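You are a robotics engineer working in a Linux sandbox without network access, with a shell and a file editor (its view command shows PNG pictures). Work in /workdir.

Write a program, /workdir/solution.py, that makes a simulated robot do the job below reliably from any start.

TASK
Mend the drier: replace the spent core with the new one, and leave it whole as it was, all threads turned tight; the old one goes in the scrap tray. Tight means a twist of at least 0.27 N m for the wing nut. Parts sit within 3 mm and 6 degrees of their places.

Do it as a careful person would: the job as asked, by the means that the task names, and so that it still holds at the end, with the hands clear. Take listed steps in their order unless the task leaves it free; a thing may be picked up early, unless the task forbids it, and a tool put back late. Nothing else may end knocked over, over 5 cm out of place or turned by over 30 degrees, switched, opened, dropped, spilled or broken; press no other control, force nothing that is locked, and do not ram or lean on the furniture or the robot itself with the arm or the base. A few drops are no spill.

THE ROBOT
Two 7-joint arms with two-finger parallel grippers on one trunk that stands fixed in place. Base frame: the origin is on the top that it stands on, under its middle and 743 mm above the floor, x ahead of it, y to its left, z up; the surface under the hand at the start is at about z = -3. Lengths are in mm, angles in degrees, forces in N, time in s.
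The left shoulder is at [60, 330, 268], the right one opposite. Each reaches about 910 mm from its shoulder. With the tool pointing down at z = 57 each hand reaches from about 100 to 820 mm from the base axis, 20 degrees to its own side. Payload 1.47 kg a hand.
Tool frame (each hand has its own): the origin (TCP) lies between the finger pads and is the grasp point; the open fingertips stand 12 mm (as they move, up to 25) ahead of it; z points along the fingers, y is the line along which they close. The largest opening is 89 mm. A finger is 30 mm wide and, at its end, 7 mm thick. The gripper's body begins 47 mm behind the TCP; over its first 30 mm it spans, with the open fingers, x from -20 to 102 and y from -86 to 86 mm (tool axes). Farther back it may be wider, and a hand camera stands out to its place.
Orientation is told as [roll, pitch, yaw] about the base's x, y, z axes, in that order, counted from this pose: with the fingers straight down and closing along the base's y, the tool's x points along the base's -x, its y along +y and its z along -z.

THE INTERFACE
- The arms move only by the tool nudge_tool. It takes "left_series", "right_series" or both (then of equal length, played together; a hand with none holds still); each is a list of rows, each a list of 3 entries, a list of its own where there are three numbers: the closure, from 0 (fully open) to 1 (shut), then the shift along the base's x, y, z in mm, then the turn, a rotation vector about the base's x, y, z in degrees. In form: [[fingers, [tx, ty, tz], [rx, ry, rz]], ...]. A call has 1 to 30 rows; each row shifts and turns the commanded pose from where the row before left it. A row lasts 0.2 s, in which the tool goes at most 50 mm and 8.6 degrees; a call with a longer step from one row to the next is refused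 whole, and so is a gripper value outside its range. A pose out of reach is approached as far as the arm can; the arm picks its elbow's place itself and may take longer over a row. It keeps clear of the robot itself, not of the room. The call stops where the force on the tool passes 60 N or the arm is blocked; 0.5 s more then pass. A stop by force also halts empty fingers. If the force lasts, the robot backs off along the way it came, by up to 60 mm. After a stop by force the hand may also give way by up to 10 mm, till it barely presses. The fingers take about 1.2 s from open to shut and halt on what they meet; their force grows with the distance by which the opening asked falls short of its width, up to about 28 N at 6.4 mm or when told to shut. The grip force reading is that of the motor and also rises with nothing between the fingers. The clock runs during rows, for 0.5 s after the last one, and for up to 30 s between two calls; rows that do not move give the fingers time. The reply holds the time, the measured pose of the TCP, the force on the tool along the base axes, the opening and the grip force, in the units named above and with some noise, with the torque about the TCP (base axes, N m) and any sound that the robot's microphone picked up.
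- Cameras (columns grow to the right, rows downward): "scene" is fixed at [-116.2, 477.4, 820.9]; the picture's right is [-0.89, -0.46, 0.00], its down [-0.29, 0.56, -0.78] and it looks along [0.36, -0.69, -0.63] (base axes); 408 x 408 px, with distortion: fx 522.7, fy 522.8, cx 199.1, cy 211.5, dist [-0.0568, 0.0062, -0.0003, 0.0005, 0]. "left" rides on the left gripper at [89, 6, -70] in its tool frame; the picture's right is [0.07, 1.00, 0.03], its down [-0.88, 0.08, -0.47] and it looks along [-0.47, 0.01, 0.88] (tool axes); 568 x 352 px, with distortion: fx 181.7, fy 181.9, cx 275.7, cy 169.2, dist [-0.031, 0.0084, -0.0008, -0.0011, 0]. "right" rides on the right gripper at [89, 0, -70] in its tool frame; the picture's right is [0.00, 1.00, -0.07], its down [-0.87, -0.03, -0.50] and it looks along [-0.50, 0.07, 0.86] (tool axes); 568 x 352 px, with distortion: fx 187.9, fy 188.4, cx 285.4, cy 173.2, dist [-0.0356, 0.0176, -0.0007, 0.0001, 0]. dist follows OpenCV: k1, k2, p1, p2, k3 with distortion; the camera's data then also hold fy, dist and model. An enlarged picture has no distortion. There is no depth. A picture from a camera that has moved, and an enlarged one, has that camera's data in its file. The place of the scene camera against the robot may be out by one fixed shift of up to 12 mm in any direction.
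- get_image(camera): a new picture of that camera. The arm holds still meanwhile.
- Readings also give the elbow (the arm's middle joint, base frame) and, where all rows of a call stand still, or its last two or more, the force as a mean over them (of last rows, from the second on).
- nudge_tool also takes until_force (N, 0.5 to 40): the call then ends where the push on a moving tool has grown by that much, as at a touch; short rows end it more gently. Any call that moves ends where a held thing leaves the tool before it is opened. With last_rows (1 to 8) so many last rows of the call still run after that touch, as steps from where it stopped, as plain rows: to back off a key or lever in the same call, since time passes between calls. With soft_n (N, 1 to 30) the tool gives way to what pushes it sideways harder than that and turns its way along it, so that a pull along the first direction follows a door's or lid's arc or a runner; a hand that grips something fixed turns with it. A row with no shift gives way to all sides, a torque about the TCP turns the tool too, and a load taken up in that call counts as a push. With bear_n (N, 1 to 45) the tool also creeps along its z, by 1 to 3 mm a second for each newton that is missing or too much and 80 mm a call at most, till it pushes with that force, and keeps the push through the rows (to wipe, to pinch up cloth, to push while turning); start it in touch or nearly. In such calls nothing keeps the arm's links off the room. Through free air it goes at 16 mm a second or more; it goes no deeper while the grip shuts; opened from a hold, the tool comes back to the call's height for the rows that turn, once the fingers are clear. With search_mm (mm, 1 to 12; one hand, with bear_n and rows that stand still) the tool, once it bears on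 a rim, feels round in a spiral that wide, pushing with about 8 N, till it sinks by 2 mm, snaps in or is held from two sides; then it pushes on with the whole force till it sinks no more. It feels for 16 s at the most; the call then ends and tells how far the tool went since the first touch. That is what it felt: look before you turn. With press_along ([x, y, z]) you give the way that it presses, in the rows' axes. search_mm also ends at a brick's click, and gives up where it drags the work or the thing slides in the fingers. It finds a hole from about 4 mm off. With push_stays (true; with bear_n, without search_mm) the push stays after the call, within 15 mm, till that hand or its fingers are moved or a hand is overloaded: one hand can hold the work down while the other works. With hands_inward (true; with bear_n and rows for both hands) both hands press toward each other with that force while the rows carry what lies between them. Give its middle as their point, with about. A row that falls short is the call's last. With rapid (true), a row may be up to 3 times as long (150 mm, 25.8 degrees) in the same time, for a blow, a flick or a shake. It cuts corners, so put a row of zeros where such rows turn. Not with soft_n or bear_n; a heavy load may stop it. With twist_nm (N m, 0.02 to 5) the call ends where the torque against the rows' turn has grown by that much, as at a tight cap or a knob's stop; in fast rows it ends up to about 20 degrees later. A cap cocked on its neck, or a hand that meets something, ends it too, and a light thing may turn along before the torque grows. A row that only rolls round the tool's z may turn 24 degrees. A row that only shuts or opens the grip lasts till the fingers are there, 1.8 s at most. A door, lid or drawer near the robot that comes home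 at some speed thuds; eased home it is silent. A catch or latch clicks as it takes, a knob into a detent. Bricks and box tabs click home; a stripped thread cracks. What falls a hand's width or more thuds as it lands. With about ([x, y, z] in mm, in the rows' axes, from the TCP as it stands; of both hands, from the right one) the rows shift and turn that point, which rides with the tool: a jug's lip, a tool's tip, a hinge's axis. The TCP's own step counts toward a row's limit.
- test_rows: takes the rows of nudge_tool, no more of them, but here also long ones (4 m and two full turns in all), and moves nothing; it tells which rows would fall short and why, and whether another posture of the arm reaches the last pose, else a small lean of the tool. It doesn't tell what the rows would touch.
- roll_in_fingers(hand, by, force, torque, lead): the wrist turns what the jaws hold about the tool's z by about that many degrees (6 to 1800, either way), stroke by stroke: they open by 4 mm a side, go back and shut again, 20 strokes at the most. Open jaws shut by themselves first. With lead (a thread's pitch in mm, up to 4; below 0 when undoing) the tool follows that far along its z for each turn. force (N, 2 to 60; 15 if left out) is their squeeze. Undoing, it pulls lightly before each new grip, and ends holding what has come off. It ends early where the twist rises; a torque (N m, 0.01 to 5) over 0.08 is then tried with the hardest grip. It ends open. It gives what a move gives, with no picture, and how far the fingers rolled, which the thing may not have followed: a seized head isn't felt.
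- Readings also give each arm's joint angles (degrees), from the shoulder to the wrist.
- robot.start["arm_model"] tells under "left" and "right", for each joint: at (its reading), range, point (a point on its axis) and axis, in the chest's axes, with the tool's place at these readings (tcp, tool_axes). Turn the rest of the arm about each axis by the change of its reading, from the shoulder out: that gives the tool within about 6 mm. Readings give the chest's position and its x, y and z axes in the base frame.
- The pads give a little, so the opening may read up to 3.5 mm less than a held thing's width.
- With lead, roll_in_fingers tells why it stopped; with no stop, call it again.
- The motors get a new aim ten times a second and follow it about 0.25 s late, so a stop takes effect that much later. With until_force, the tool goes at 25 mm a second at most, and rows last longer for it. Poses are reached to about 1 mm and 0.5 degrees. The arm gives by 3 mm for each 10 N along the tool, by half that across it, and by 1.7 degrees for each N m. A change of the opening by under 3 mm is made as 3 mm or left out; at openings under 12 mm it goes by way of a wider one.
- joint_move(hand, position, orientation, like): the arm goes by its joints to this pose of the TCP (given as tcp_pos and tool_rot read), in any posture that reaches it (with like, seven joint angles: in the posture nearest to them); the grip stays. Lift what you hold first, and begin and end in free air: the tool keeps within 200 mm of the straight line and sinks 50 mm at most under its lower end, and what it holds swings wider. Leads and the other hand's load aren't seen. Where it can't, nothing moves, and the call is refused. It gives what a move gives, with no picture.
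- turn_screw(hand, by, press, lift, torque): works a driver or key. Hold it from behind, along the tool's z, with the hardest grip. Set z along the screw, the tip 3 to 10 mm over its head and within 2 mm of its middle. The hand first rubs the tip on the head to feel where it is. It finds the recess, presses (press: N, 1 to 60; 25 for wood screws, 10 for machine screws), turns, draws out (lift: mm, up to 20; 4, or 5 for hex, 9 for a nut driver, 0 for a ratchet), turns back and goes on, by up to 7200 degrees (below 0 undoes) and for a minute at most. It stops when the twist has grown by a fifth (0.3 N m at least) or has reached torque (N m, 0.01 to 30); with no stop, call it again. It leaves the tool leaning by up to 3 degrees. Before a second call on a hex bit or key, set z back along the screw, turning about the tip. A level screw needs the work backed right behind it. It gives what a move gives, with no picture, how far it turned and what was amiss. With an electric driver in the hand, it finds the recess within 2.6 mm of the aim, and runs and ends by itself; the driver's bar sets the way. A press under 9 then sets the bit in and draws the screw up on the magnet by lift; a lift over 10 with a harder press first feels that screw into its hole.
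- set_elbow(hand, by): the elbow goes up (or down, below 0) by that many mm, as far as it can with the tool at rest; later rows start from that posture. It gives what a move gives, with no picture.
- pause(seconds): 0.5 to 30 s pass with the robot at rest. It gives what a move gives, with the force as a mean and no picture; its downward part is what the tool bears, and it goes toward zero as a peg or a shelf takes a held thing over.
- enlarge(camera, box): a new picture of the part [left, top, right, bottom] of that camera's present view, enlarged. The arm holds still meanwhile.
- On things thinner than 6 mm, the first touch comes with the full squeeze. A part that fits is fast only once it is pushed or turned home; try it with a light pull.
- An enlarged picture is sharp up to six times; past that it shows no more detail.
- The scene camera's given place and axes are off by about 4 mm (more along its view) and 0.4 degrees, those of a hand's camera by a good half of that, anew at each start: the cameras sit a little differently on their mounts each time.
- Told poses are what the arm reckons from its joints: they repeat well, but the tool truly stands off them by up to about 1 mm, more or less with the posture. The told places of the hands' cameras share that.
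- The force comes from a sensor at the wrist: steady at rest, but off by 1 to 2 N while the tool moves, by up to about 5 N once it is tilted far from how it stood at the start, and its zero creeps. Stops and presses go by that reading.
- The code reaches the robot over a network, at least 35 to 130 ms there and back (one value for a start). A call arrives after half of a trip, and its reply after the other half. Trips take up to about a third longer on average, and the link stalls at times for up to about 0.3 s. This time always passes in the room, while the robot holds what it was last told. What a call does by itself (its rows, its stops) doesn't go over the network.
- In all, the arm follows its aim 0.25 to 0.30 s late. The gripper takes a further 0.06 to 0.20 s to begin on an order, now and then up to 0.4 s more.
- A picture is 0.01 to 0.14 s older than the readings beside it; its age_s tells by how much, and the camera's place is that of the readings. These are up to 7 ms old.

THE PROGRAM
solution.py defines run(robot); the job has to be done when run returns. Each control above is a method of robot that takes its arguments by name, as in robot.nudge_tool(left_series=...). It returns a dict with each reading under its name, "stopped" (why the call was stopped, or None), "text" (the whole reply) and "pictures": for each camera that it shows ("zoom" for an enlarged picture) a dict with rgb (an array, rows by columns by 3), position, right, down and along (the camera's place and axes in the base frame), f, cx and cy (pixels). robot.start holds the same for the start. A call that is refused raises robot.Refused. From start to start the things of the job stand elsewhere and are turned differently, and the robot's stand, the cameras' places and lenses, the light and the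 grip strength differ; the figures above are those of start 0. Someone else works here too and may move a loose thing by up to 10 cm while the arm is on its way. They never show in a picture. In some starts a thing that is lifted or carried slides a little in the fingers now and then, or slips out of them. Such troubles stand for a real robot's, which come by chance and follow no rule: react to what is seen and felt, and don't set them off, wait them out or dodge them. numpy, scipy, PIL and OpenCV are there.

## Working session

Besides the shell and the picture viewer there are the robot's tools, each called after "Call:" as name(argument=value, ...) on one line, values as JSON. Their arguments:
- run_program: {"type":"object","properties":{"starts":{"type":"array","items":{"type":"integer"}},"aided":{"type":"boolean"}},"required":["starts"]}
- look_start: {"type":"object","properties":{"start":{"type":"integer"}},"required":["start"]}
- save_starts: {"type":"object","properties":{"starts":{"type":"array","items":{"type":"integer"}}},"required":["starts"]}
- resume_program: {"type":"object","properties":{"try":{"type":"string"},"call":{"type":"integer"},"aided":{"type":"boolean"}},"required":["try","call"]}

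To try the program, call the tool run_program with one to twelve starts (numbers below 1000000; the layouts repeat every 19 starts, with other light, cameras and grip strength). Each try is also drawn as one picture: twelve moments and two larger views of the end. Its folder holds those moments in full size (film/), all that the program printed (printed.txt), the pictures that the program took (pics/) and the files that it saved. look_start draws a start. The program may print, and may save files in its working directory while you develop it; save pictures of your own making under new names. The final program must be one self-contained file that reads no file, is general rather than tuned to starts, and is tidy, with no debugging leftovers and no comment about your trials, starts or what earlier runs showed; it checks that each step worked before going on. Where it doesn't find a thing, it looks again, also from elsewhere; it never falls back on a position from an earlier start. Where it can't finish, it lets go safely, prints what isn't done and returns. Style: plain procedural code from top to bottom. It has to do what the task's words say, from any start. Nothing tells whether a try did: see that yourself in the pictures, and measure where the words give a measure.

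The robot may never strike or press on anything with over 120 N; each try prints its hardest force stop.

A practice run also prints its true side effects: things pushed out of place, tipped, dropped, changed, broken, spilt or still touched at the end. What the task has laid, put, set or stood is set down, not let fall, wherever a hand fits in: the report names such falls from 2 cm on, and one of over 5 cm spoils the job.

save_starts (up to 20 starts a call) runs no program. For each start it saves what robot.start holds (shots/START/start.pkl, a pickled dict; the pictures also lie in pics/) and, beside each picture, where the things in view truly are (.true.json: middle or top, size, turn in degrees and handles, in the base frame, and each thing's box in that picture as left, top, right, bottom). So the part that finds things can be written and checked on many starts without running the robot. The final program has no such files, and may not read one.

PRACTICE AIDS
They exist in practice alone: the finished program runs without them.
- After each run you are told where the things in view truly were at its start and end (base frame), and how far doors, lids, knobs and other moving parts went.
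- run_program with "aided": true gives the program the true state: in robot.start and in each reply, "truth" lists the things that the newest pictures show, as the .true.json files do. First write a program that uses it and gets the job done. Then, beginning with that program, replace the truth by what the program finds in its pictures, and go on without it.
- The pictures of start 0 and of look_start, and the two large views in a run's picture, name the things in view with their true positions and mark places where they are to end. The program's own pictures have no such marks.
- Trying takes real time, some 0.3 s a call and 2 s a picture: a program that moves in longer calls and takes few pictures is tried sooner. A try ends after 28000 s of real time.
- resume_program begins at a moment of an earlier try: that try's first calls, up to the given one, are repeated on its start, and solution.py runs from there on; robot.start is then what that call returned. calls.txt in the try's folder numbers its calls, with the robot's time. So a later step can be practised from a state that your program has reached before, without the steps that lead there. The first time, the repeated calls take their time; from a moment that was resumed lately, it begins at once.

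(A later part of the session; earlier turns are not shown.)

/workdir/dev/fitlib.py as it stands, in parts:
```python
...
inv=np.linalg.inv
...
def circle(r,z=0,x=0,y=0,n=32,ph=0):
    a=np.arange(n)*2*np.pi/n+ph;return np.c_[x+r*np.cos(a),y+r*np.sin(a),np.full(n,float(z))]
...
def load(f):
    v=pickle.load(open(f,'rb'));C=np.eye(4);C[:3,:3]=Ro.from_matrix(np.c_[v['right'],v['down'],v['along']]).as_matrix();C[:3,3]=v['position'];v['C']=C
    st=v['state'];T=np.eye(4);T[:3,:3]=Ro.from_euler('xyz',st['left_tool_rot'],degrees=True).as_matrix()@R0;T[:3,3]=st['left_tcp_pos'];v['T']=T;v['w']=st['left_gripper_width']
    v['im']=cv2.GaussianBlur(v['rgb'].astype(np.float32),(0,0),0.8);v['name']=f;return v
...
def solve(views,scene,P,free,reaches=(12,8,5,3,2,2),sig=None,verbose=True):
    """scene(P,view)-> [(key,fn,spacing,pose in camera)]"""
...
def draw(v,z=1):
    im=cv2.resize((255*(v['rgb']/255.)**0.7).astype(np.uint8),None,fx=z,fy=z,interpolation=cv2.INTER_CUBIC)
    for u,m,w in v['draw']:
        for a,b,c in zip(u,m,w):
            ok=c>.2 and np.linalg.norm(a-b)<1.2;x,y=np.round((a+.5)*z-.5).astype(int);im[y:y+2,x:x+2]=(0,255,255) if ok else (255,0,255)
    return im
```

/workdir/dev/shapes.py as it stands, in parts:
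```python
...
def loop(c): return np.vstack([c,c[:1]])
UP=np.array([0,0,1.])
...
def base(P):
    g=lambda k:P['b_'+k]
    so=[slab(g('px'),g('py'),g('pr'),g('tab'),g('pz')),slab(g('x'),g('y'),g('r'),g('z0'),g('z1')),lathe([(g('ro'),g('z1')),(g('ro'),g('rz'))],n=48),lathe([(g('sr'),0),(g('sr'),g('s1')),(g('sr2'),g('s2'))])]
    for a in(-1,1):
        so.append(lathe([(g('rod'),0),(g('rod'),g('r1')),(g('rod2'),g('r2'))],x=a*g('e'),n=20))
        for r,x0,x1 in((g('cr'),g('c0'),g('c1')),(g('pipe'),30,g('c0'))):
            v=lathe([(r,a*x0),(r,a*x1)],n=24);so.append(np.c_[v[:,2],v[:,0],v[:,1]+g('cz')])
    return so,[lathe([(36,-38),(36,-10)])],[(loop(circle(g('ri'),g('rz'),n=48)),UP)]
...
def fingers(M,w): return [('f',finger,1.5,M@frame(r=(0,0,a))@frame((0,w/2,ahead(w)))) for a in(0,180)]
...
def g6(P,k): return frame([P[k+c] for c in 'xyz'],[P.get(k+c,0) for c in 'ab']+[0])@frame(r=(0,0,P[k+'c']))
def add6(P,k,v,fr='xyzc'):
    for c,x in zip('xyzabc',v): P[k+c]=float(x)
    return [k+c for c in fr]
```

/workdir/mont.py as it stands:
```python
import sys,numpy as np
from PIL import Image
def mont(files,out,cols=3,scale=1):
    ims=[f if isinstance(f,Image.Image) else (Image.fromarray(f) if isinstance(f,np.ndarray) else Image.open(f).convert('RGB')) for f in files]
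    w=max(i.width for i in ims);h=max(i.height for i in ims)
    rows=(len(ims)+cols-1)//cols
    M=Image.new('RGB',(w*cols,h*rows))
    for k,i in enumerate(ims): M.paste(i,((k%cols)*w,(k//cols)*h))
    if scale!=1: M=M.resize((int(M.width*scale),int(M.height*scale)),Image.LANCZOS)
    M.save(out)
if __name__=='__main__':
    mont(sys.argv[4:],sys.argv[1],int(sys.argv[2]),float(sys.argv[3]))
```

View /tmp/m.png

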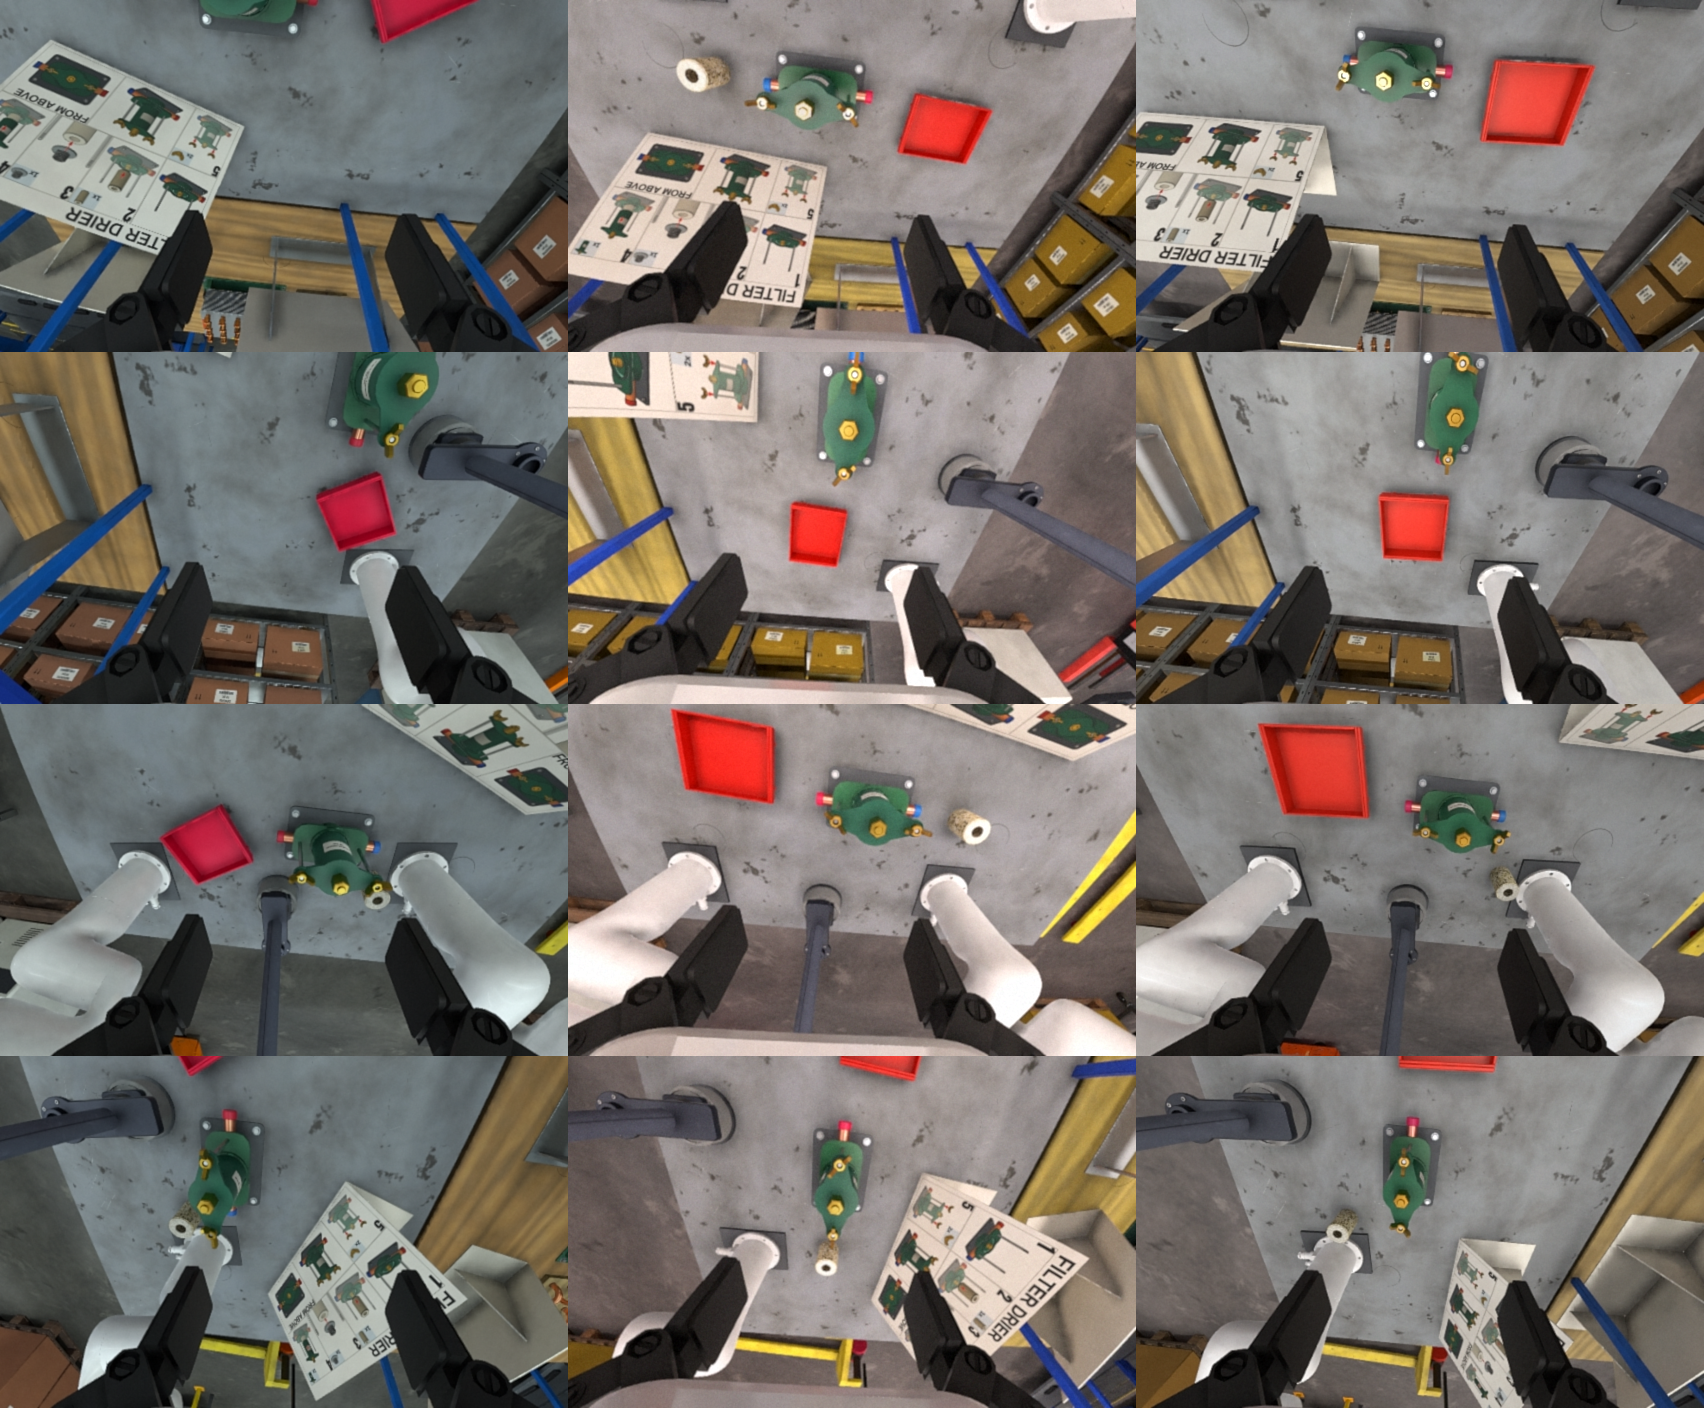

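```bash
cd /workdir && python3 mont.py /tmp/m.png 3 1 runs/007_start0/{b0z,b1z,b2z,c0z,c1z,c2z,c3z,c4z,p0z,p1z,p2z,p3z}.png && python3 mont.py /tmp/m2.png 3 1 runs/007_start0/{p4z,s0z,s1z,s2z,nhz}.png runs/008_start0/{c5z,c6z,c7z,p5z,s4z,s5z,n1z}.png
```

```text
(no output)
```

View /tmp/m.png

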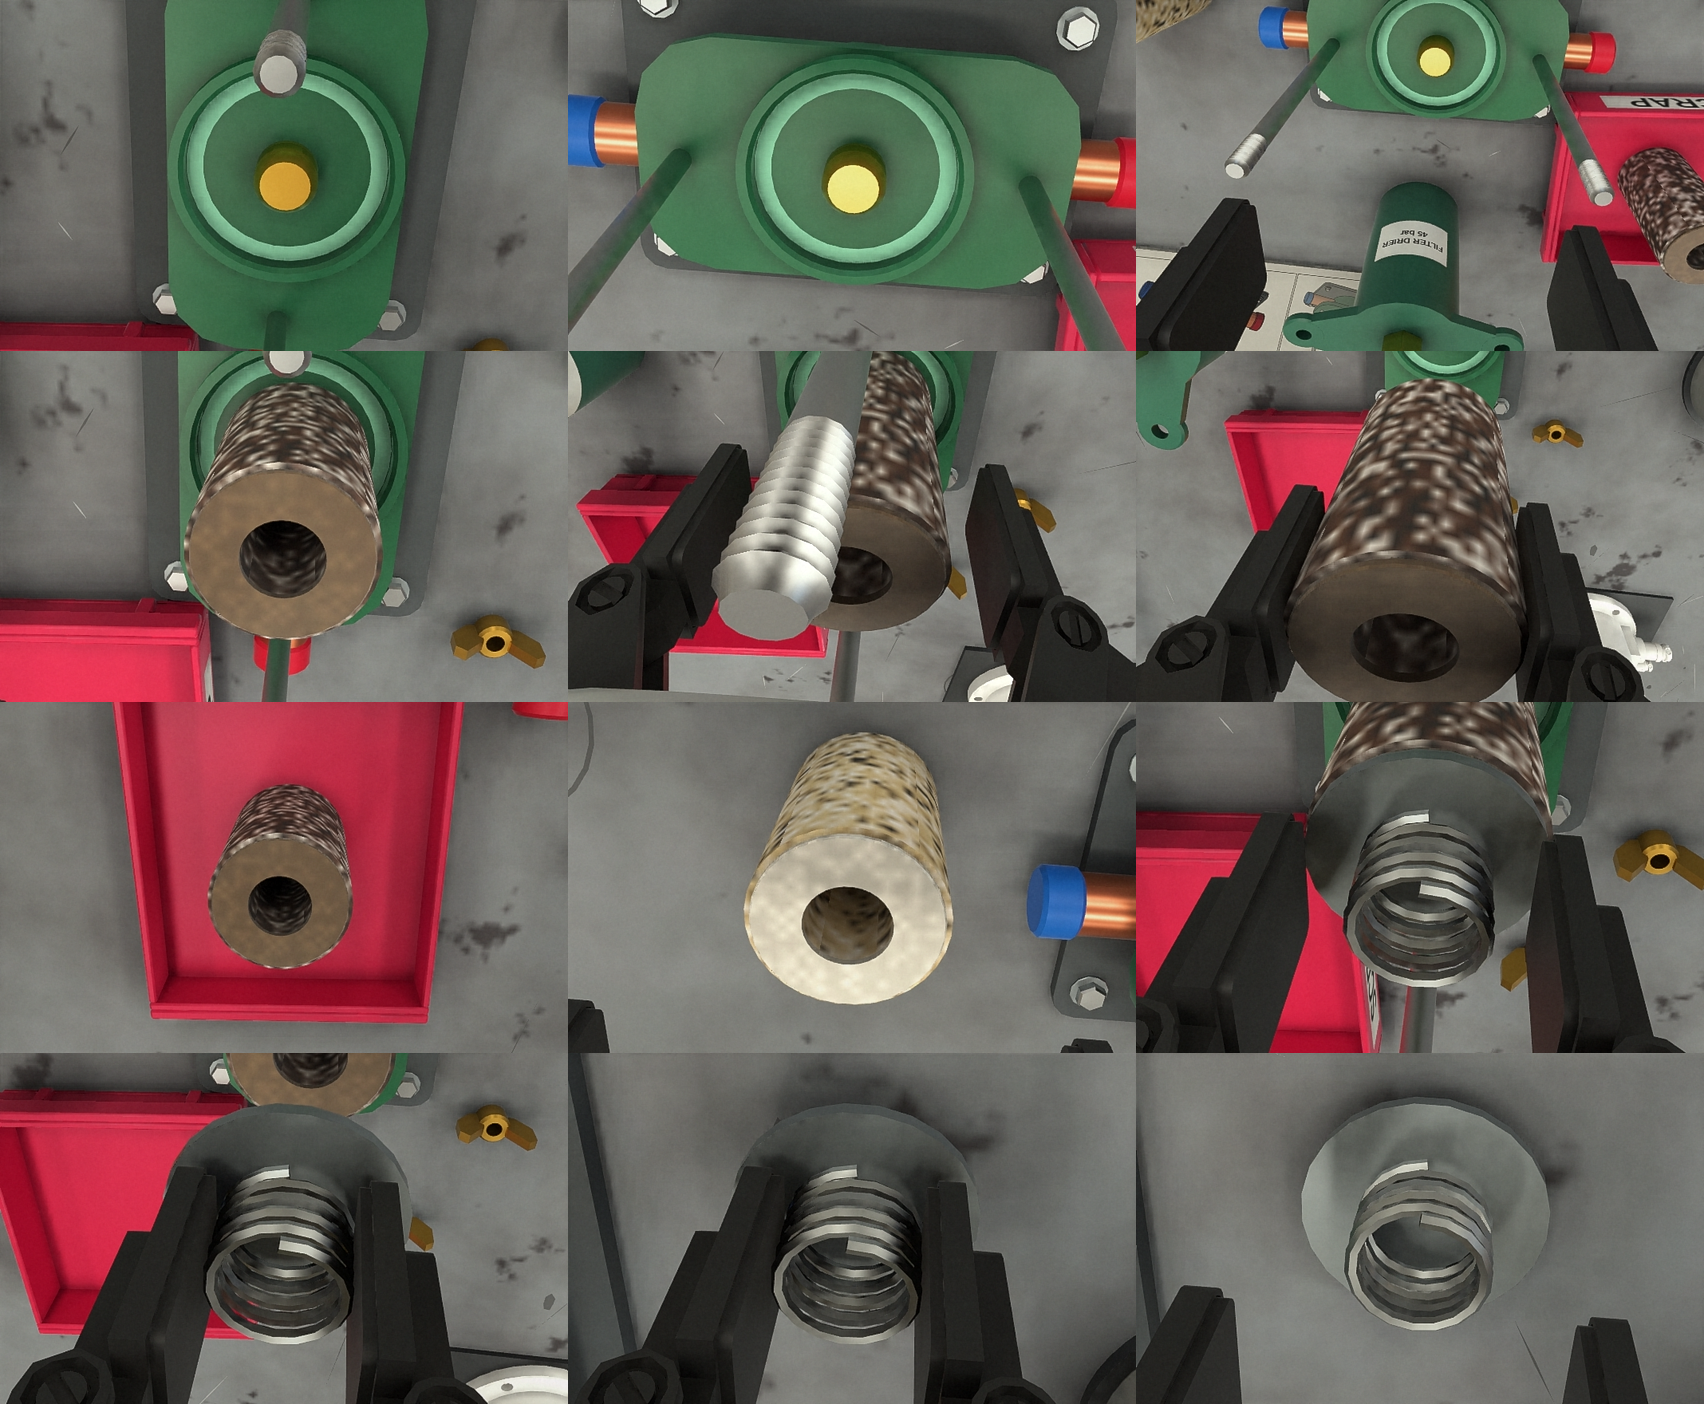

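View /tmp/m2.png

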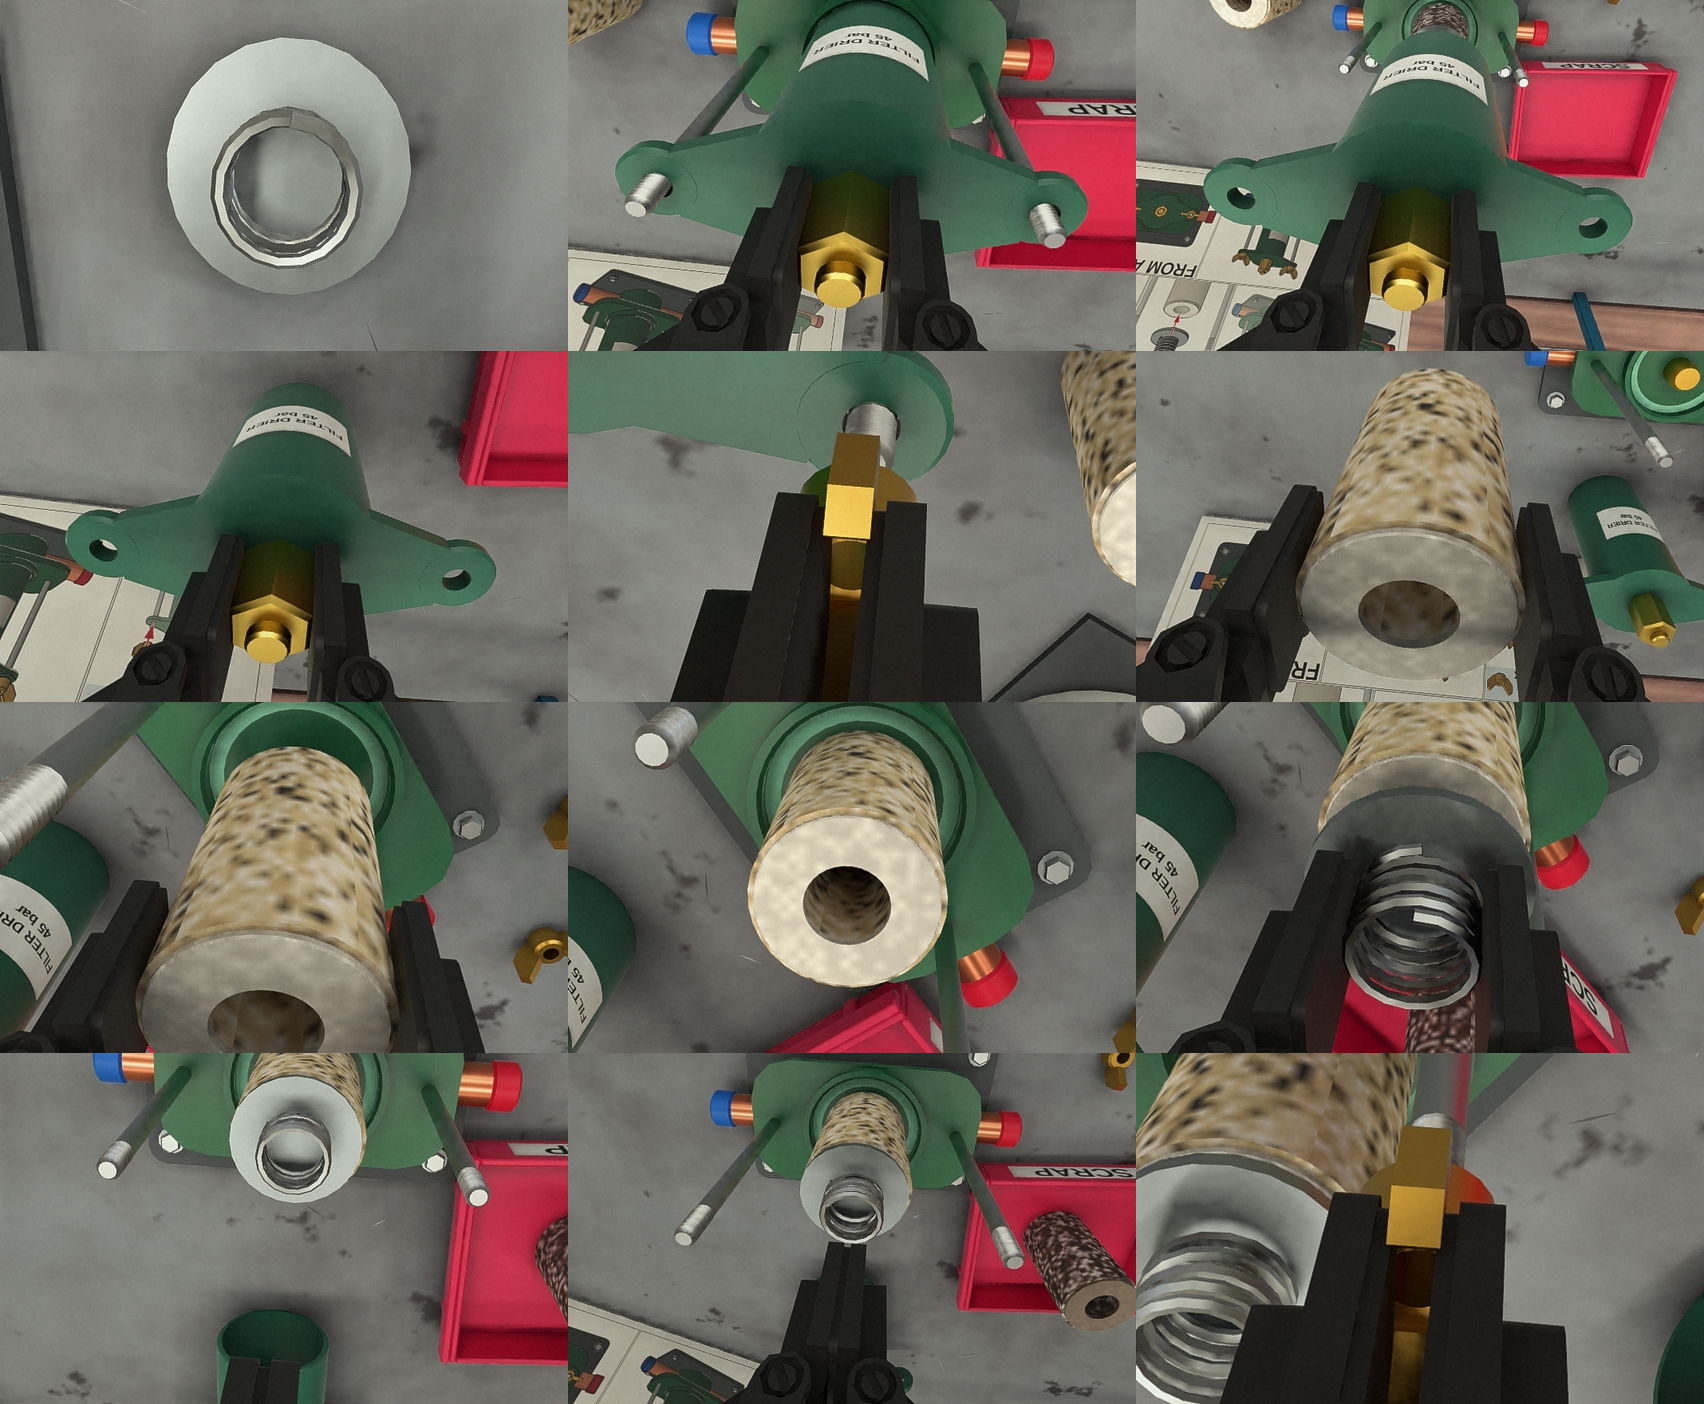

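```bash
cd /workdir/dev && cat > t1.py <<'E'
from shapes import *
R='/workdir/runs/'
for d,ns in (('005_start0','offz0 ntz0 z0 z90 z180'),('007_start0','b0z b1z b2z b3z c0z c1z c2z c3z c4z p0z p1z p2z p3z p4z s0z s1z s2z s3z nhz'),('008_start0','c5z c6z c7z p5z p6z s4z s5z s6z n0z n1z n2z n3z n4z')):
    for n in ns.split():
        v=load(R+d+'/'+n+'.pkl');print(d[:3],n,v['state']['left_tcp_pos'],v['state']['left_tool_rot'][2],v['w'],[(t['name'],t['centre'],t.get('foot_top_z'),t['yaw'],t['tilt']) for t in v['truth'] if 'centre' in t and t['name'] not in('scrap tray','leaflet')])
E
python3 t1.py | cut -c1-520
```

```text
005 offz0 [251.2, 40.6, 224.4] -100.1 5.7 [('new core', [240.0, -201.0, 40.0], [-3.0, 83.0], 95.0, 0), ('drier shell', [255.0, -23.0, 113.0], [40.0, 187.0], -87.0, 0), ('wing nut', [251.0, 41.0, 198.0], [184.0, 211.0], -100.0, 1), ('wing nut', [259.0, -85.0, 173.0], [160.0, 186.0], -148.0, 0)]
005 ntz0 [189.6, 150.0, 68.4] -0.2 29.9 [('new core', [240.0, -201.0, 40.0], [-3.0, 83.0], 95.0, 0), ('drier shell', [255.0, -23.0, 113.0], [40.0, 187.0], -87.0, 0), ('wing nut', [190.0, 150.0, 10.0], [-3.0, 23.0], 0.0, 0), ('wing nut', [259.0, -85.0, 173.0], [160.0, 186.0], -148.0, 0)]
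005 z0 [254.9, -23.1, 216.9] -0.1 45.2 [('new core', [240.0, -201.0, 40.0], [-3.0, 83.0], 95.0, 0), ('spring plate', [255.0, -23.0, 134.0], [117.0, 151.0], -87.0, 0), ('drier shell', [400.0, -21.0, 70.0], [-3.0, 144.0], -87.0, 0), ('wing nut', [190.0, 150.0, 10.0], [-3.0, 23.0], 0.0, 0), ('wing nut', [403.0, -83.0, 129.0], [116.0, 142.0], 29.0, 0), ('spent core', [255.0, -23.0, 83.0], [40.0, 126.0], -87.0, 0)]
005 z90 [255.4, -22.9, 217.2] 90.1 45.2 [('new core', [240.0, -201.0, 40.0], [-3.0, 83.0], 95.0, 0), ('spring plate', [255.0, -23.0, 134.0], [117.0, 151.0], -87.0, 0), ('drier shell', [400.0, -21.0, 70.0], [-3.0, 144.0], -87.0, 0), ('wing nut', [190.0, 150.0, 10.0], [-3.0, 23.0], 0.0, 0), ('wing nut', [403.0, -83.0, 129.0], [116.0, 142.0], 29.0, 0), ('spent core', [255.0, -23.0, 83.0], [40.0, 126.0], -87.0, 0)]
005 z180 [255.0, -23.1, 216.8] -179.9 45.2 [('new core', [240.0, -201.0, 40.0], [-3.0, 83.0], 95.0, 0), ('spring plate', [255.0, -23.0, 134.0], [117.0, 151.0], -87.0, 0), ('drier shell', [400.0, -21.0, 70.0], [-3.0, 144.0], -87.0, 0), ('wing nut', [190.0, 150.0, 10.0], [-3.0, 23.0], 0.0, 0), ('wing nut', [403.0, -83.0, 129.0], [116.0, 142.0], 29.0, 0), ('spent core', [255.0, -23.0, 83.0], [40.0, 126.0], -87.0, 0)]
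007 b0z [256.6, -22.4, 218.5] 92.9 79.6 [('new core', [240.0, -201.0, 40.0], [-3.0, 83.0], 95.0, 0), ('spring plate', [129.0, -80.0, 14.0], [-3.0, 31.0], -87.0, 0), ('drier shell', [421.0, -21.0, 70.0], [-3.0, 144.0], -87.0, 0), ('wing nut', [190.0, 150.0, 10.0], [-3.0, 23.0], 0.0, 0), ('wing nut', [149.0, 70.0, 10.0], [-3.0, 23.0], -180.0, 0), ('spent core', [348.0, 160.0, 44.0], [1.0, 87.0], -87.0, 0)]
007 b1z [254.3, -23.5, 216.1] 3.0 79.6 [('new core', [240.0, -201.0, 40.0], [-3.0, 83.0], 95.0, 0), ('spring plate', [129.0, -80.0, 14.0], [-3.0, 31.0], -87.0, 0), ('drier shell', [421.0, -21.0, 70.0], [-3.0, 144.0], -87.0, 0), ('wing nut', [190.0, 150.0, 10.0], [-3.0, 23.0], 0.0, 0), ('wing nut', [149.0, 70.0, 10.0], [-3.0, 23.0], -180.0, 0), ('spent core', [348.0, 160.0, 44.0], [1.0, 87.0], -87.0, 0)]
007 b2z [254.3, -23.5, 216.1] 3.0 79.6 [('new core', [240.0, -201.0, 40.0], [-3.0, 83.0], 95.0, 0), ('spring plate', [129.0, -80.0, 14.0], [-3.0, 31.0], -87.0, 0), ('drier shell', [421.0, -21.0, 70.0], [-3.0, 144.0], -87.0, 0), ('wing nut', [190.0, 150.0, 10.0], [-3.0, 23.0], 0.0, 0), ('wing nut', [149.0, 70.0, 10.0], [-3.0, 23.0], -180.0, 0), ('spent core', [348.0, 160.0, 44.0], [1.0, 87.0], -87.0, 0)]
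007 b3z [175.9, -22.2, 197.0] 3.0 79.6 [('new core', [240.0, -201.0, 40.0], [-3.0, 83.0], 95.0, 0), ('spring plate', [129.0, -80.0, 14.0], [-3.0, 31.0], -87.0, 0), ('drier shell', [421.0, -21.0, 70.0], [-3.0, 144.0], -87.0, 0), ('wing nut', [190.0, 150.0, 10.0], [-3.0, 23.0], 0.0, 0), ('wing nut', [149.0, 70.0, 10.0], [-3.0, 23.0], -180.0, 0), ('spent core', [348.0, 160.0, 44.0], [1.0, 87.0], -87.0, 0)]
007 c0z [256.8, -23.5, 226.8] 92.8 72.0 [('new core', [240.0, -201.0, 40.0], [-3.0, 83.0], 95.0, 0), ('spring plate', [129.0, -80.0, 14.0], [-3.0, 31.0], -87.0, 0), ('drier shell', [421.0, -21.0, 70.0], [-3.0, 144.0], -87.0, 0), ('wing nut', [190.0, 150.0, 10.0], [-3.0, 23.0], 0.0, 0), ('wing nut', [149.0, 70.0, 10.0], [-3.0, 23.0], -180.0, 0), ('spent core', [255.0, -22.0, 83.0], [40.0, 126.0], -87.0, 0)]
007 c1z [254.3, -22.6, 113.4] 92.8 72.0 [('new core', [240.0, -201.0, 40.0], [-3.0, 83.0], 95.0, 0), ('spring plate', [129.0, -80.0, 14.0], [-3.0, 31.0], -87.0, 0), ('drier shell', [421.0, -21.0, 70.0], [-3.0, 144.0], -87.0, 0), ('wing nut', [190.0, 150.0, 10.0], [-3.0, 23.0], 0.0, 0), ('wing nut', [149.0, 70.0, 10.0], [-3.0, 23.0], -180.0, 0), ('spent core', [255.0, -22.0, 83.0], [40.0, 126.0], -87.0, 0)]
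007 c2z [254.5, -22.4, 263.1] 92.9 52.8 [('new core', [240.0, -201.0, 40.0], [-3.0, 83.0], 95.0, 0), ('spring plate', [129.0, -80.0, 14.0], [-3.0, 31.0], -87.0, 0), ('drier shell', [421.0, -21.0, 70.0], [-3.0, 144.0], -87.0, 0), ('wing nut', [190.0, 150.0, 10.0], [-3.0, 23.0], 0.0, 0), ('wing nut', [149.0, 70.0, 10.0], [-3.0, 23.0], -180.0, 0), ('spent core', [254.0, -22.0, 232.0], [189.0, 275.0], -87.0, 0)]
007 c3z [347.8, 159.5, 233.8] 92.9 79.6 [('new core', [240.0, -201.0, 40.0], [-3.0, 83.0], 95.0, 0), ('spring plate', [129.0, -80.0, 14.0], [-3.0, 31.0], -87.0, 0), ('drier shell', [421.0, -21.0, 70.0], [-3.0, 144.0], -87.0, 0), ('wing nut', [190.0, 150.0, 10.0], [-3.0, 23.0], 0.0, 0), ('wing nut', [149.0, 70.0, 10.0], [-3.0, 23.0], -180.0, 0), ('spent core', [348.0, 160.0, 44.0], [1.0, 87.0], -87.0, 0)]
007 c4z [240.2, -200.0, 149.5] 3.0 79.6 [('new core', [240.0, -201.0, 40.0], [-3.0, 83.0], 95.0, 0), ('spring plate', [129.0, -80.0, 14.0], [-3.0, 31.0], -87.0, 0), ('drier shell', [421.0, -21.0, 70.0], [-3.0, 144.0], -87.0, 0), ('wing nut', [190.0, 150.0, 10.0], [-3.0, 23.0], 0.0, 0), ('wing nut', [149.0, 70.0, 10.0], [-3.0, 23.0], -180.0, 0), ('spent core', [348.0, 160.0, 44.0], [1.0, 87.0], -87.0, 0)]
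007 p0z [256.2, -23.1, 158.3] 92.9 45.5 [('new core', [240.0, -201.0, 40.0], [-3.0, 83.0], 95.0, 0), ('spring plate', [255.0, -22.0, 134.0], [117.0, 151.0], -87.0, 0), ('drier shell', [421.0, -21.0, 70.0], [-3.0, 144.0], -87.0, 0), ('wing nut', [190.0, 150.0, 10.0], [-3.0, 23.0], 0.0, 0), ('wing nut', [149.0, 70.0, 10.0], [-3.0, 23.0], -180.0, 0), ('spent core', [255.0, -22.0, 83.0], [40.0, 126.0], -87.0, 0)]
007 p1z [255.7, -22.6, 228.9] 92.8 28.1 [('new core', [240.0, -201.0, 40.0], [-3.0, 83.0], 95.0, 0), ('spring plate', [255.0, -22.0, 205.0], [188.0, 222.0], -87.0, 0), ('drier shell', [421.0, -21.0, 70.0], [-3.0, 144.0], -87.0, 0), ('wing nut', [190.0, 150.0, 10.0], [-3.0, 23.0], 0.0, 0), ('wing nut', [149.0, 70.0, 10.0], [-3.0, 23.0], -180.0, 0), ('spent core', [255.0, -22.0, 83.0], [40.0, 126.0], -87.0, 0)]
007 p2z [129.4, -80.0, 48.1] 92.8 28.1 [('new core', [240.0, -201.0, 40.0], [-3.0, 83.0], 95.0, 0), ('spring plate', [129.0, -79.0, 24.0], [7.0, 41.0], -87.0, 0), ('drier shell', [421.0, -21.0, 70.0], [-3.0, 144.0], -87.0, 0), ('wing nut', [190.0, 150.0, 10.0], [-3.0, 23.0], 0.0, 0), ('wing nut', [149.0, 70.0, 10.0], [-3.0, 23.0], -180.0, 0), ('spent core', [255.0, -22.0, 83.0], [40.0, 126.0], -87.0, 0)]
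007 p3z [129.8, -80.8, 78.4] 92.8 49.9 [('new core', [240.0, -201.0, 40.0], [-3.0, 83.0], 95.0, 0), ('spring plate', [129.0, -80.0, 14.0], [-3.0, 31.0], -87.0, 0), ('drier shell', [421.0, -21.0, 70.0], [-3.0, 144.0], -87.0, 0), ('wing nut', [190.0, 150.0, 10.0], [-3.0, 23.0], 0.0, 0), ('wing nut', [149.0, 70.0, 10.0], [-3.0, 23.0], -180.0, 0), ('spent core', [255.0, -22.0, 83.0], [40.0, 126.0], -87.0, 0)]
007 p4z [130.1, -9.6, 67.9] 92.8 49.9 [('new core', [240.0, -201.0, 40.0], [-3.0, 83.0], 95.0, 0), ('spring plate', [129.0, -80.0, 14.0], [-3.0, 31.0], -87.0, 0), ('drier shell', [421.0, -21.0, 70.0], [-3.0, 144.0], -87.0, 0), ('wing nut', [190.0, 150.0, 10.0], [-3.0, 23.0], 0.0, 0), ('wing nut', [149.0, 70.0, 10.0], [-3.0, 23.0], -180.0, 0), ('spent core', [255.0, -22.0, 83.0], [40.0, 126.0], -87.0, 0)]
007 s0z [255.4, -22.1, 187.0] 3.0 23.7 [('new core', [240.0, -201.0, 40.0], [-3.0, 83.0], 95.0, 0), ('drier shell', [255.0, -22.0, 113.0], [40.0, 187.0], -87.0, 0), ('wing nut', [190.0, 150.0, 10.0], [-3.0, 23.0], 0.0, 0), ('wing nut', [149.0, 70.0, 10.0], [-3.0, 23.0], -180.0, 0)]
007 s1z [255.0, -22.7, 336.4] 3.0 23.7 [('new core', [240.0, -201.0, 40.0], [-3.0, 83.0], 95.0, 0), ('spring plate', [255.0, -22.0, 134.0], [117.0, 151.0], -87.0, 0), ('drier shell', [254.0, -22.0, 263.0], [188.0, 337.0], -87.0, 1), ('wing nut', [190.0, 150.0, 10.0], [-3.0, 23.0], 0.0, 0), ('wing nut', [149.0, 70.0, 10.0], [-3.0, 23.0], -180.0, 0), ('spent core', [255.0, -22.0, 83.0], [40.0, 126.0], -87.0, 0)]
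007 s2z [420.6, -20.2, 153.7] 3.0 23.7 [('new core', [240.0, -201.0, 40.0], [-3.0, 83.0], 95.0, 0), ('drier shell', [420.0, -20.0, 80.0], [6.0, 155.0], -87.0, 1), ('wing nut', [190.0, 150.0, 10.0], [-3.0, 23.0], 0.0, 0), ('wing nut', [149.0, 70.0, 10.0], [-3.0, 23.0], -180.0, 0), ('spent core', [255.0, -22.0, 83.0], [40.0, 126.0], -87.0, 0)]
007 s3z [419.9, -20.2, 237.1] 3.0 45.2 [('new core', [240.0, -201.0, 40.0], [-3.0, 83.0], 95.0, 0), ('spring plate', [255.0, -22.0, 134.0], [117.0, 151.0], -87.0, 0), ('drier shell', [421.0, -21.0, 70.0], [-3.0, 144.0], -87.0, 0), ('wing nut', [190.0, 150.0, 10.0], [-3.0, 23.0], 0.0, 0), ('wing nut', [149.0, 70.0, 10.0], [-3.0, 23.0], -180.0, 0), ('spent core', [255.0, -22.0, 83.0], [40.0, 126.0], -87.0, 0)]
007 nhz [258.5, -85.0, 220.2] -148.1 5.7 [('new core', [240.0, -201.0, 40.0], [-3.0, 83.0], 95.0, 0), ('drier shell', [255.0, -23.0, 113.0], [40.0, 187.0], -87.0, 0), ('wing nut', [190.0, 150.0, 10.0], [-3.0, 23.0], 0.0, 0), ('wing nut', [258.0, -85.0, 193.0], [180.0, 206.0], 32.0, 0)]
008 c5z [240.0, -200.6, 278.6] 3.1 53.3 [('new core', [239.0, -201.0, 240.0], [197.0, 283.0], 95.0, 0), ('spring plate', [129.0, -80.0, 14.0], [-3.0, 31.0], -87.0, 0), ('drier shell', [421.0, -21.0, 70.0], [-3.0, 144.0], -87.0, 0), ('wing nut', [190.0, 150.0, 10.0], [-3.0, 23.0], 0.0, 0), ('wing nut', [149.0, 70.0, 10.0], [-3.0, 23.0], -180.0, 0), ('spent core', [348.0, 160.0, 44.0], [1.0, 87.0], -87.0, 0)]
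008 c6z [255.7, -22.3, 148.7] 57.8 53.3 [('new core', [255.0, -23.0, 110.0], [67.0, 153.0], 150.0, 0), ('spring plate', [129.0, -80.0, 14.0], [-3.0, 31.0], -87.0, 0), ('drier shell', [421.0, -21.0, 70.0], [-3.0, 144.0], -87.0, 0), ('wing nut', [190.0, 150.0, 10.0], [-3.0, 23.0], 0.0, 0), ('wing nut', [149.0, 70.0, 10.0], [-3.0, 23.0], -180.0, 0), ('spent core', [348.0, 160.0, 44.0], [1.0, 87.0], -87.0, 0)]
008 c7z [255.4, -22.6, 231.7] 57.8 66.0 [('new core', [255.0, -23.0, 83.0], [40.0, 126.0], 150.0, 0), ('spring plate', [129.0, -80.0, 14.0], [-3.0, 31.0], -87.0, 0), ('drier shell', [421.0, -21.0, 70.0], [-3.0, 144.0], -87.0, 0), ('wing nut', [190.0, 150.0, 10.0], [-3.0, 23.0], 0.0, 0), ('wing nut', [149.0, 70.0, 10.0], [-3.0, 23.0], -180.0, 0), ('spent core', [348.0, 160.0, 44.0], [1.0, 87.0], -87.0, 0)]
008 p5z [255.3, -23.1, 173.9] 58.0 28.1 [('new core', [255.0, -23.0, 83.0], [40.0, 126.0], 150.0, 0), ('spring plate', [255.0, -23.0, 149.0], [131.0, 166.0], -122.0, 0), ('drier shell', [421.0, -21.0, 70.0], [-3.0, 144.0], -87.0, 0), ('wing nut', [190.0, 150.0, 10.0], [-3.0, 23.0], 0.0, 0), ('wing nut', [149.0, 70.0, 10.0], [-3.0, 23.0], -180.0, 0), ('spent core', [348.0, 160.0, 44.0], [1.0, 87.0], -87.0, 0)]
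008 p6z [255.1, -23.1, 240.0] 58.0 45.2 [('new core', [255.0, -23.0, 83.0], [40.0, 126.0], 150.0, 0), ('spring plate', [255.0, -24.0, 134.0], [117.0, 151.0], -122.0, 0), ('drier shell', [421.0, -21.0, 70.0], [-3.0, 144.0], -87.0, 0), ('wing nut', [190.0, 150.0, 10.0], [-3.0, 23.0], 0.0, 0), ('wing nut', [149.0, 70.0, 10.0], [-3.0, 23.0], -180.0, 0), ('spent core', [348.0, 160.0, 44.0], [1.0, 87.0], -87.0, 0)]
008 s4z [255.3, -22.9, 305.7] 2.9 0.0 [('new core', [255.0, -23.0, 83.0], [40.0, 126.0], 150.0, 0), ('spring plate', [255.0, -24.0, 134.0], [117.0, 151.0], -122.0, 0), ('drier shell', [496.0, -19.0, 33.0], [-5.0, 71.0], -86.0, 89), ('wing nut', [190.0, 150.0, 10.0], [-3.0, 23.0], 0.0, 0), ('wing nut', [149.0, 70.0, 10.0], [-3.0, 23.0], -180.0, 0), ('spent core', [348.0, 160.0, 44.0], [1.0, 87.0], -87.0, 0)]
008 s5z [255.3, -23.0, 206.7] 2.8 0.0 [('new core', [255.0, -23.0, 83.0], [40.0, 126.0], 150.0, 0), ('spring plate', [255.0, -24.0, 134.0], [117.0, 151.0], -122.0, 0), ('drier shell', [496.0, -19.0, 33.0], [-5.0, 71.0], -86.0, 89), ('wing nut', [190.0, 150.0, 10.0], [-3.0, 23.0], 0.0, 0), ('wing nut', [149.0, 70.0, 10.0], [-3.0, 23.0], -180.0, 0), ('spent core', [348.0, 160.0, 44.0], [1.0, 87.0], -87.0, 0)]
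008 s6z [255.2, -23.3, 237.2] 2.9 44.5 [('new core', [255.0, -23.0, 83.0], [40.0, 126.0], 150.0, 0), ('spring plate', [255.0, -24.0, 134.0], [117.0, 151.0], -122.0, 0), ('drier shell', [496.0, -19.0, 33.0], [-5.0, 71.0], -86.0, 89), ('wing nut', [190.0, 150.0, 10.0], [-3.0, 23.0], 0.0, 0), ('wing nut', [149.0, 70.0, 10.0], [-3.0, 23.0], -180.0, 0), ('spent core', [348.0, 160.0, 44.0], [1.0, 87.0], -87.0, 0)]
008 n0z [251.2, 39.9, 217.5] -50.1 5.2 [('new core', [255.0, -23.0, 83.0], [40.0, 126.0], 150.0, 0), ('spring plate', [255.0, -24.0, 134.0], [117.0, 151.0], -122.0, 0), ('drier shell', [496.0, -19.0, 33.0], [-5.0, 71.0], -86.0, 89), ('wing nut', [251.0, 40.0, 190.0], [177.0, 204.0], -50.0, 1), ('wing nut', [149.0, 70.0, 10.0], [-3.0, 23.0], -180.0, 0), ('spent core', [348.0, 160.0, 44.0], [1.0, 87.0], -87.0, 0)]
008 n1z [252.1, 39.6, 208.3] -50.1 5.7 [('new core', [255.0, -23.0, 83.0], [40.0, 126.0], 150.0, 0), ('spring plate', [255.0, -24.0, 134.0], [117.0, 151.0], -122.0, 0), ('drier shell', [496.0, -19.0, 33.0], [-5.0, 71.0], -86.0, 89), ('wing nut', [252.0, 40.0, 181.0], [168.0, 194.0], -50.0, 0), ('wing nut', [149.0, 70.0, 10.0], [-3.0, 23.0], -180.0, 0), ('spent core', [348.0, 160.0, 44.0], [1.0, 87.0], -87.0, 0)]
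008 n2z [251.9, 39.5, 207.1] -49.7 5.2 [('new core', [255.0, -23.0, 83.0], [40.0, 126.0], 150.0, 0), ('spring plate', [255.0, -24.0, 134.0], [117.0, 151.0], -122.0, 0), ('drier shell', [496.0, -19.0, 33.0], [-5.0, 71.0], -86.0, 89), ('wing nut', [252.0, 40.0, 180.0], [167.0, 193.0], -50.0, 0), ('wing nut', [149.0, 70.0, 10.0], [-3.0, 23.0], -180.0, 0), ('spent core', [348.0, 160.0, 44.0], [1.0, 87.0], -87.0, 0)]
008 n3z [251.6, 39.8, 196.8] -28.6 5.7 [('new core', [255.0, -23.0, 83.0], [40.0, 126.0], 150.0, 0), ('spring plate', [255.0, -24.0, 134.0], [117.0, 151.0], -122.0, 0), ('drier shell', [496.0, -19.0, 33.0], [-5.0, 71.0], -86.0, 89), ('wing nut', [252.0, 40.0, 172.0], [159.0, 185.0], -29.0, 0), ('wing nut', [149.0, 70.0, 10.0], [-3.0, 23.0], -180.0, 0), ('spent core', [348.0, 160.0, 44.0], [1.0, 87.0], -87.0, 0)]
008 n4z [251.8, 39.8, 196.8] -38.7 6.5 [('new core', [255.0, -23.0, 83.0], [40.0, 126.0], 150.0, 0), ('spring plate', [255.0, -24.0, 134.0], [117.0, 151.0], -122.0, 0), ('drier shell', [496.0, -19.0, 33.0], [-5.0, 71.0], -86.0, 89), ('wing nut', [252.0, 40.0, 172.0], [159.0, 185.0], -36.0, 0), ('wing nut', [149.0, 70.0, 10.0], [-3.0, 23.0], -180.0, 0), ('spent core', [348.0, 160.0, 44.0], [1.0, 87.0], -87.0, 0)]
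```

```bash
cd /workdir/dev && cat > f3.py <<'E'
from shapes import *
P,MT=pickle.load(open('P2.pkl','rb'));R='/workdir/runs/';V=[];free=[]
P.update(c_r=26.6,c_rt=25.4,c_ch=1.2,c_b=11.6,b_ro=41,b_ri=37.5,b_rz=4,b_sr=9.5,b_s1=19,b_sr2=8,b_s2=21,b_z0=-10,b_r1=130,b_rod2=2.7,b_r2=132,o_r=34,o_ri=31,o_z=1,p_z0=9,p_z1=12,p_ro=13.9,p_ri=12.2,p_top=33,p_pitch=0,p_r=25.7)
def base2(P):
    so,h,li=base(P);return so,h,li+[(loop(circle(P['o_r'],P['b_rz']+.1,n=48)),UP)][:0]
def scene(P,v):
    I=inv(v['C']@g6(P,'Acam'));return [(k,fn,sp,I@g6(P,n)) for k,fn,sp,n in v['B']]+fingers(inv(MT['A']@g6(P,'Acam')),v['w'])
def add(names,B):
    for n in names.split():
        v=load(R+n[:3]+'_start0/'+n[3:]+'.pkl');v['B']=B;V.append(v)
bs=('b',base2,2,'Ash')
free+=add6(P,'c0',[255,-22.5,40,0,0,0],'xy')+add6(P,'c3',[348,160,1,0,0,0],'xy')+add6(P,'c4',[240,-201,-3,0,0,0],'xy')+add6(P,'c7',[255,-23,40,0,0,0],'xy')
free+=add6(P,'c2',[254,-22,189,0,0,0],'xyzab')+add6(P,'c5',[239,-201,197,0,0,0],'xyzab')
free+=add6(P,'p0',[255,-23,117,0,0,0],'xy')+add6(P,'p3',[129,-80,-3,0,0,0],'xy')+add6(P,'p6',[255,-24,117,0,0,0],'xy')
add('007b0z 007b1z 007b2z 007b3z',[bs])
add('007c0z 007c1z',[bs,('c',core,1.5,'c0')]);add('007c3z',[('c',core,1.5,'c3')]);add('007c4z',[('c',core,1.5,'c4')]);add('008c7z',[bs,('c',core,1.5,'c7')])
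add('007c2z',[('c',core,1.5,'c2')]);add('008c5z',[('c',core,1.5,'c5')])
add('005z0 005z90 005z180',[bs,('c',core,1.5,'c0'),('p',plate,1,'p0')]);add('007p3z 007p4z',[('p',plate,1,'p3')]);add('008p6z 008s5z 008s4z',[bs,('c',core,1.5,'c7'),('p',plate,1,'p6')])
dims='c_r c_rt c_ch c_h c_b p_r p_z0 p_z1 p_ro p_ri p_top b_ro b_ri b_rz b_sr b_s1 b_sr2 b_s2 b_rod b_r1 b_rod2 b_r2 b_e'.split()
solve(V,scene,P,free,(10,6,4),verbose=False)
solve(V,scene,P,free+dims,(8,6,5,4,4,3,3,2))
print({k:round(float(P[k]),2) for k in free+dims},[P['Ash'+c] for c in 'xyzc'])
mont([draw(V[i]) for i in (0,1,2,3,5,7,10,11,14,15,16,17)],'/tmp/m.png',3)
E
time python3 f3.py
```

```text
reach 8 n 17403 med 0.717 inl 0.59 step 3.89
reach 6 n 17054 med 0.644 inl 0.63 step 0.79
reach 5 n 17121 med 0.564 inl 0.67 step 2.64
reach 4 n 17068 med 0.499 inl 0.72 step 0.69
reach 4 n 17303 med 0.502 inl 0.72 step 0.35
reach 3 n 17303 med 0.482 inl 0.73 step 0.57
reach 3 n 17306 med 0.481 inl 0.73 step 0.29
reach 2 n 17299 med 0.449 inl 0.74 step 0.16
{'c0x': 255.57, 'c0y': -22.94, 'c3x': 348.67, 'c3y': 159.86, 'c4x': 240.27, 'c4y': -200.93, 'c7x': 255.84, 'c7y': -23.22, 'c2x': 254.64, 'c2y': -21.92, 'c2z': 189.15, 'c2a': 0.24, 'c2b': -0.1, 'c5x': 240.16, 'c5y': -200.57, 'c5z': 196.26, 'c5a': 0.09, 'c5b': -0.13, 'p0x': 255.6, 'p0y': -23.03, 'p3x': 129.67, 'p3y': -80.12, 'p6x': 255.7, 'p6y': -24.12, 'c_r': 26.81, 'c_rt': 25.34, 'c_ch': 2.0, 'c_h': 86.7, 'c_b': 11.72, 'p_r': 25.68, 'p_z0': 9.72, 'p_z1': 13.29, 'p_ro': 13.76, 'p_ri': 12.77, 'p_top': 33.17, 'b_ro': 41.39, 'b_ri': 37.92, 'b_rz': 8.34, 'b_sr': 5.59, 'b_s1': 16.82, 'b_sr2': 8.61, 'b_s2': 16.99, 'b_rod': 4.05, 'b_r1': 129.13, 'b_rod2': 2.99, 'b_r2': 129.96, 'b_e': 62.29} [np.float64(255.82738067630916), np.float64(-22.89082402451681), 40.0, np.float64(-86.74032926013838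)]
real	0m12.183s
user	0m15.267s
sys	0m0.212s
```

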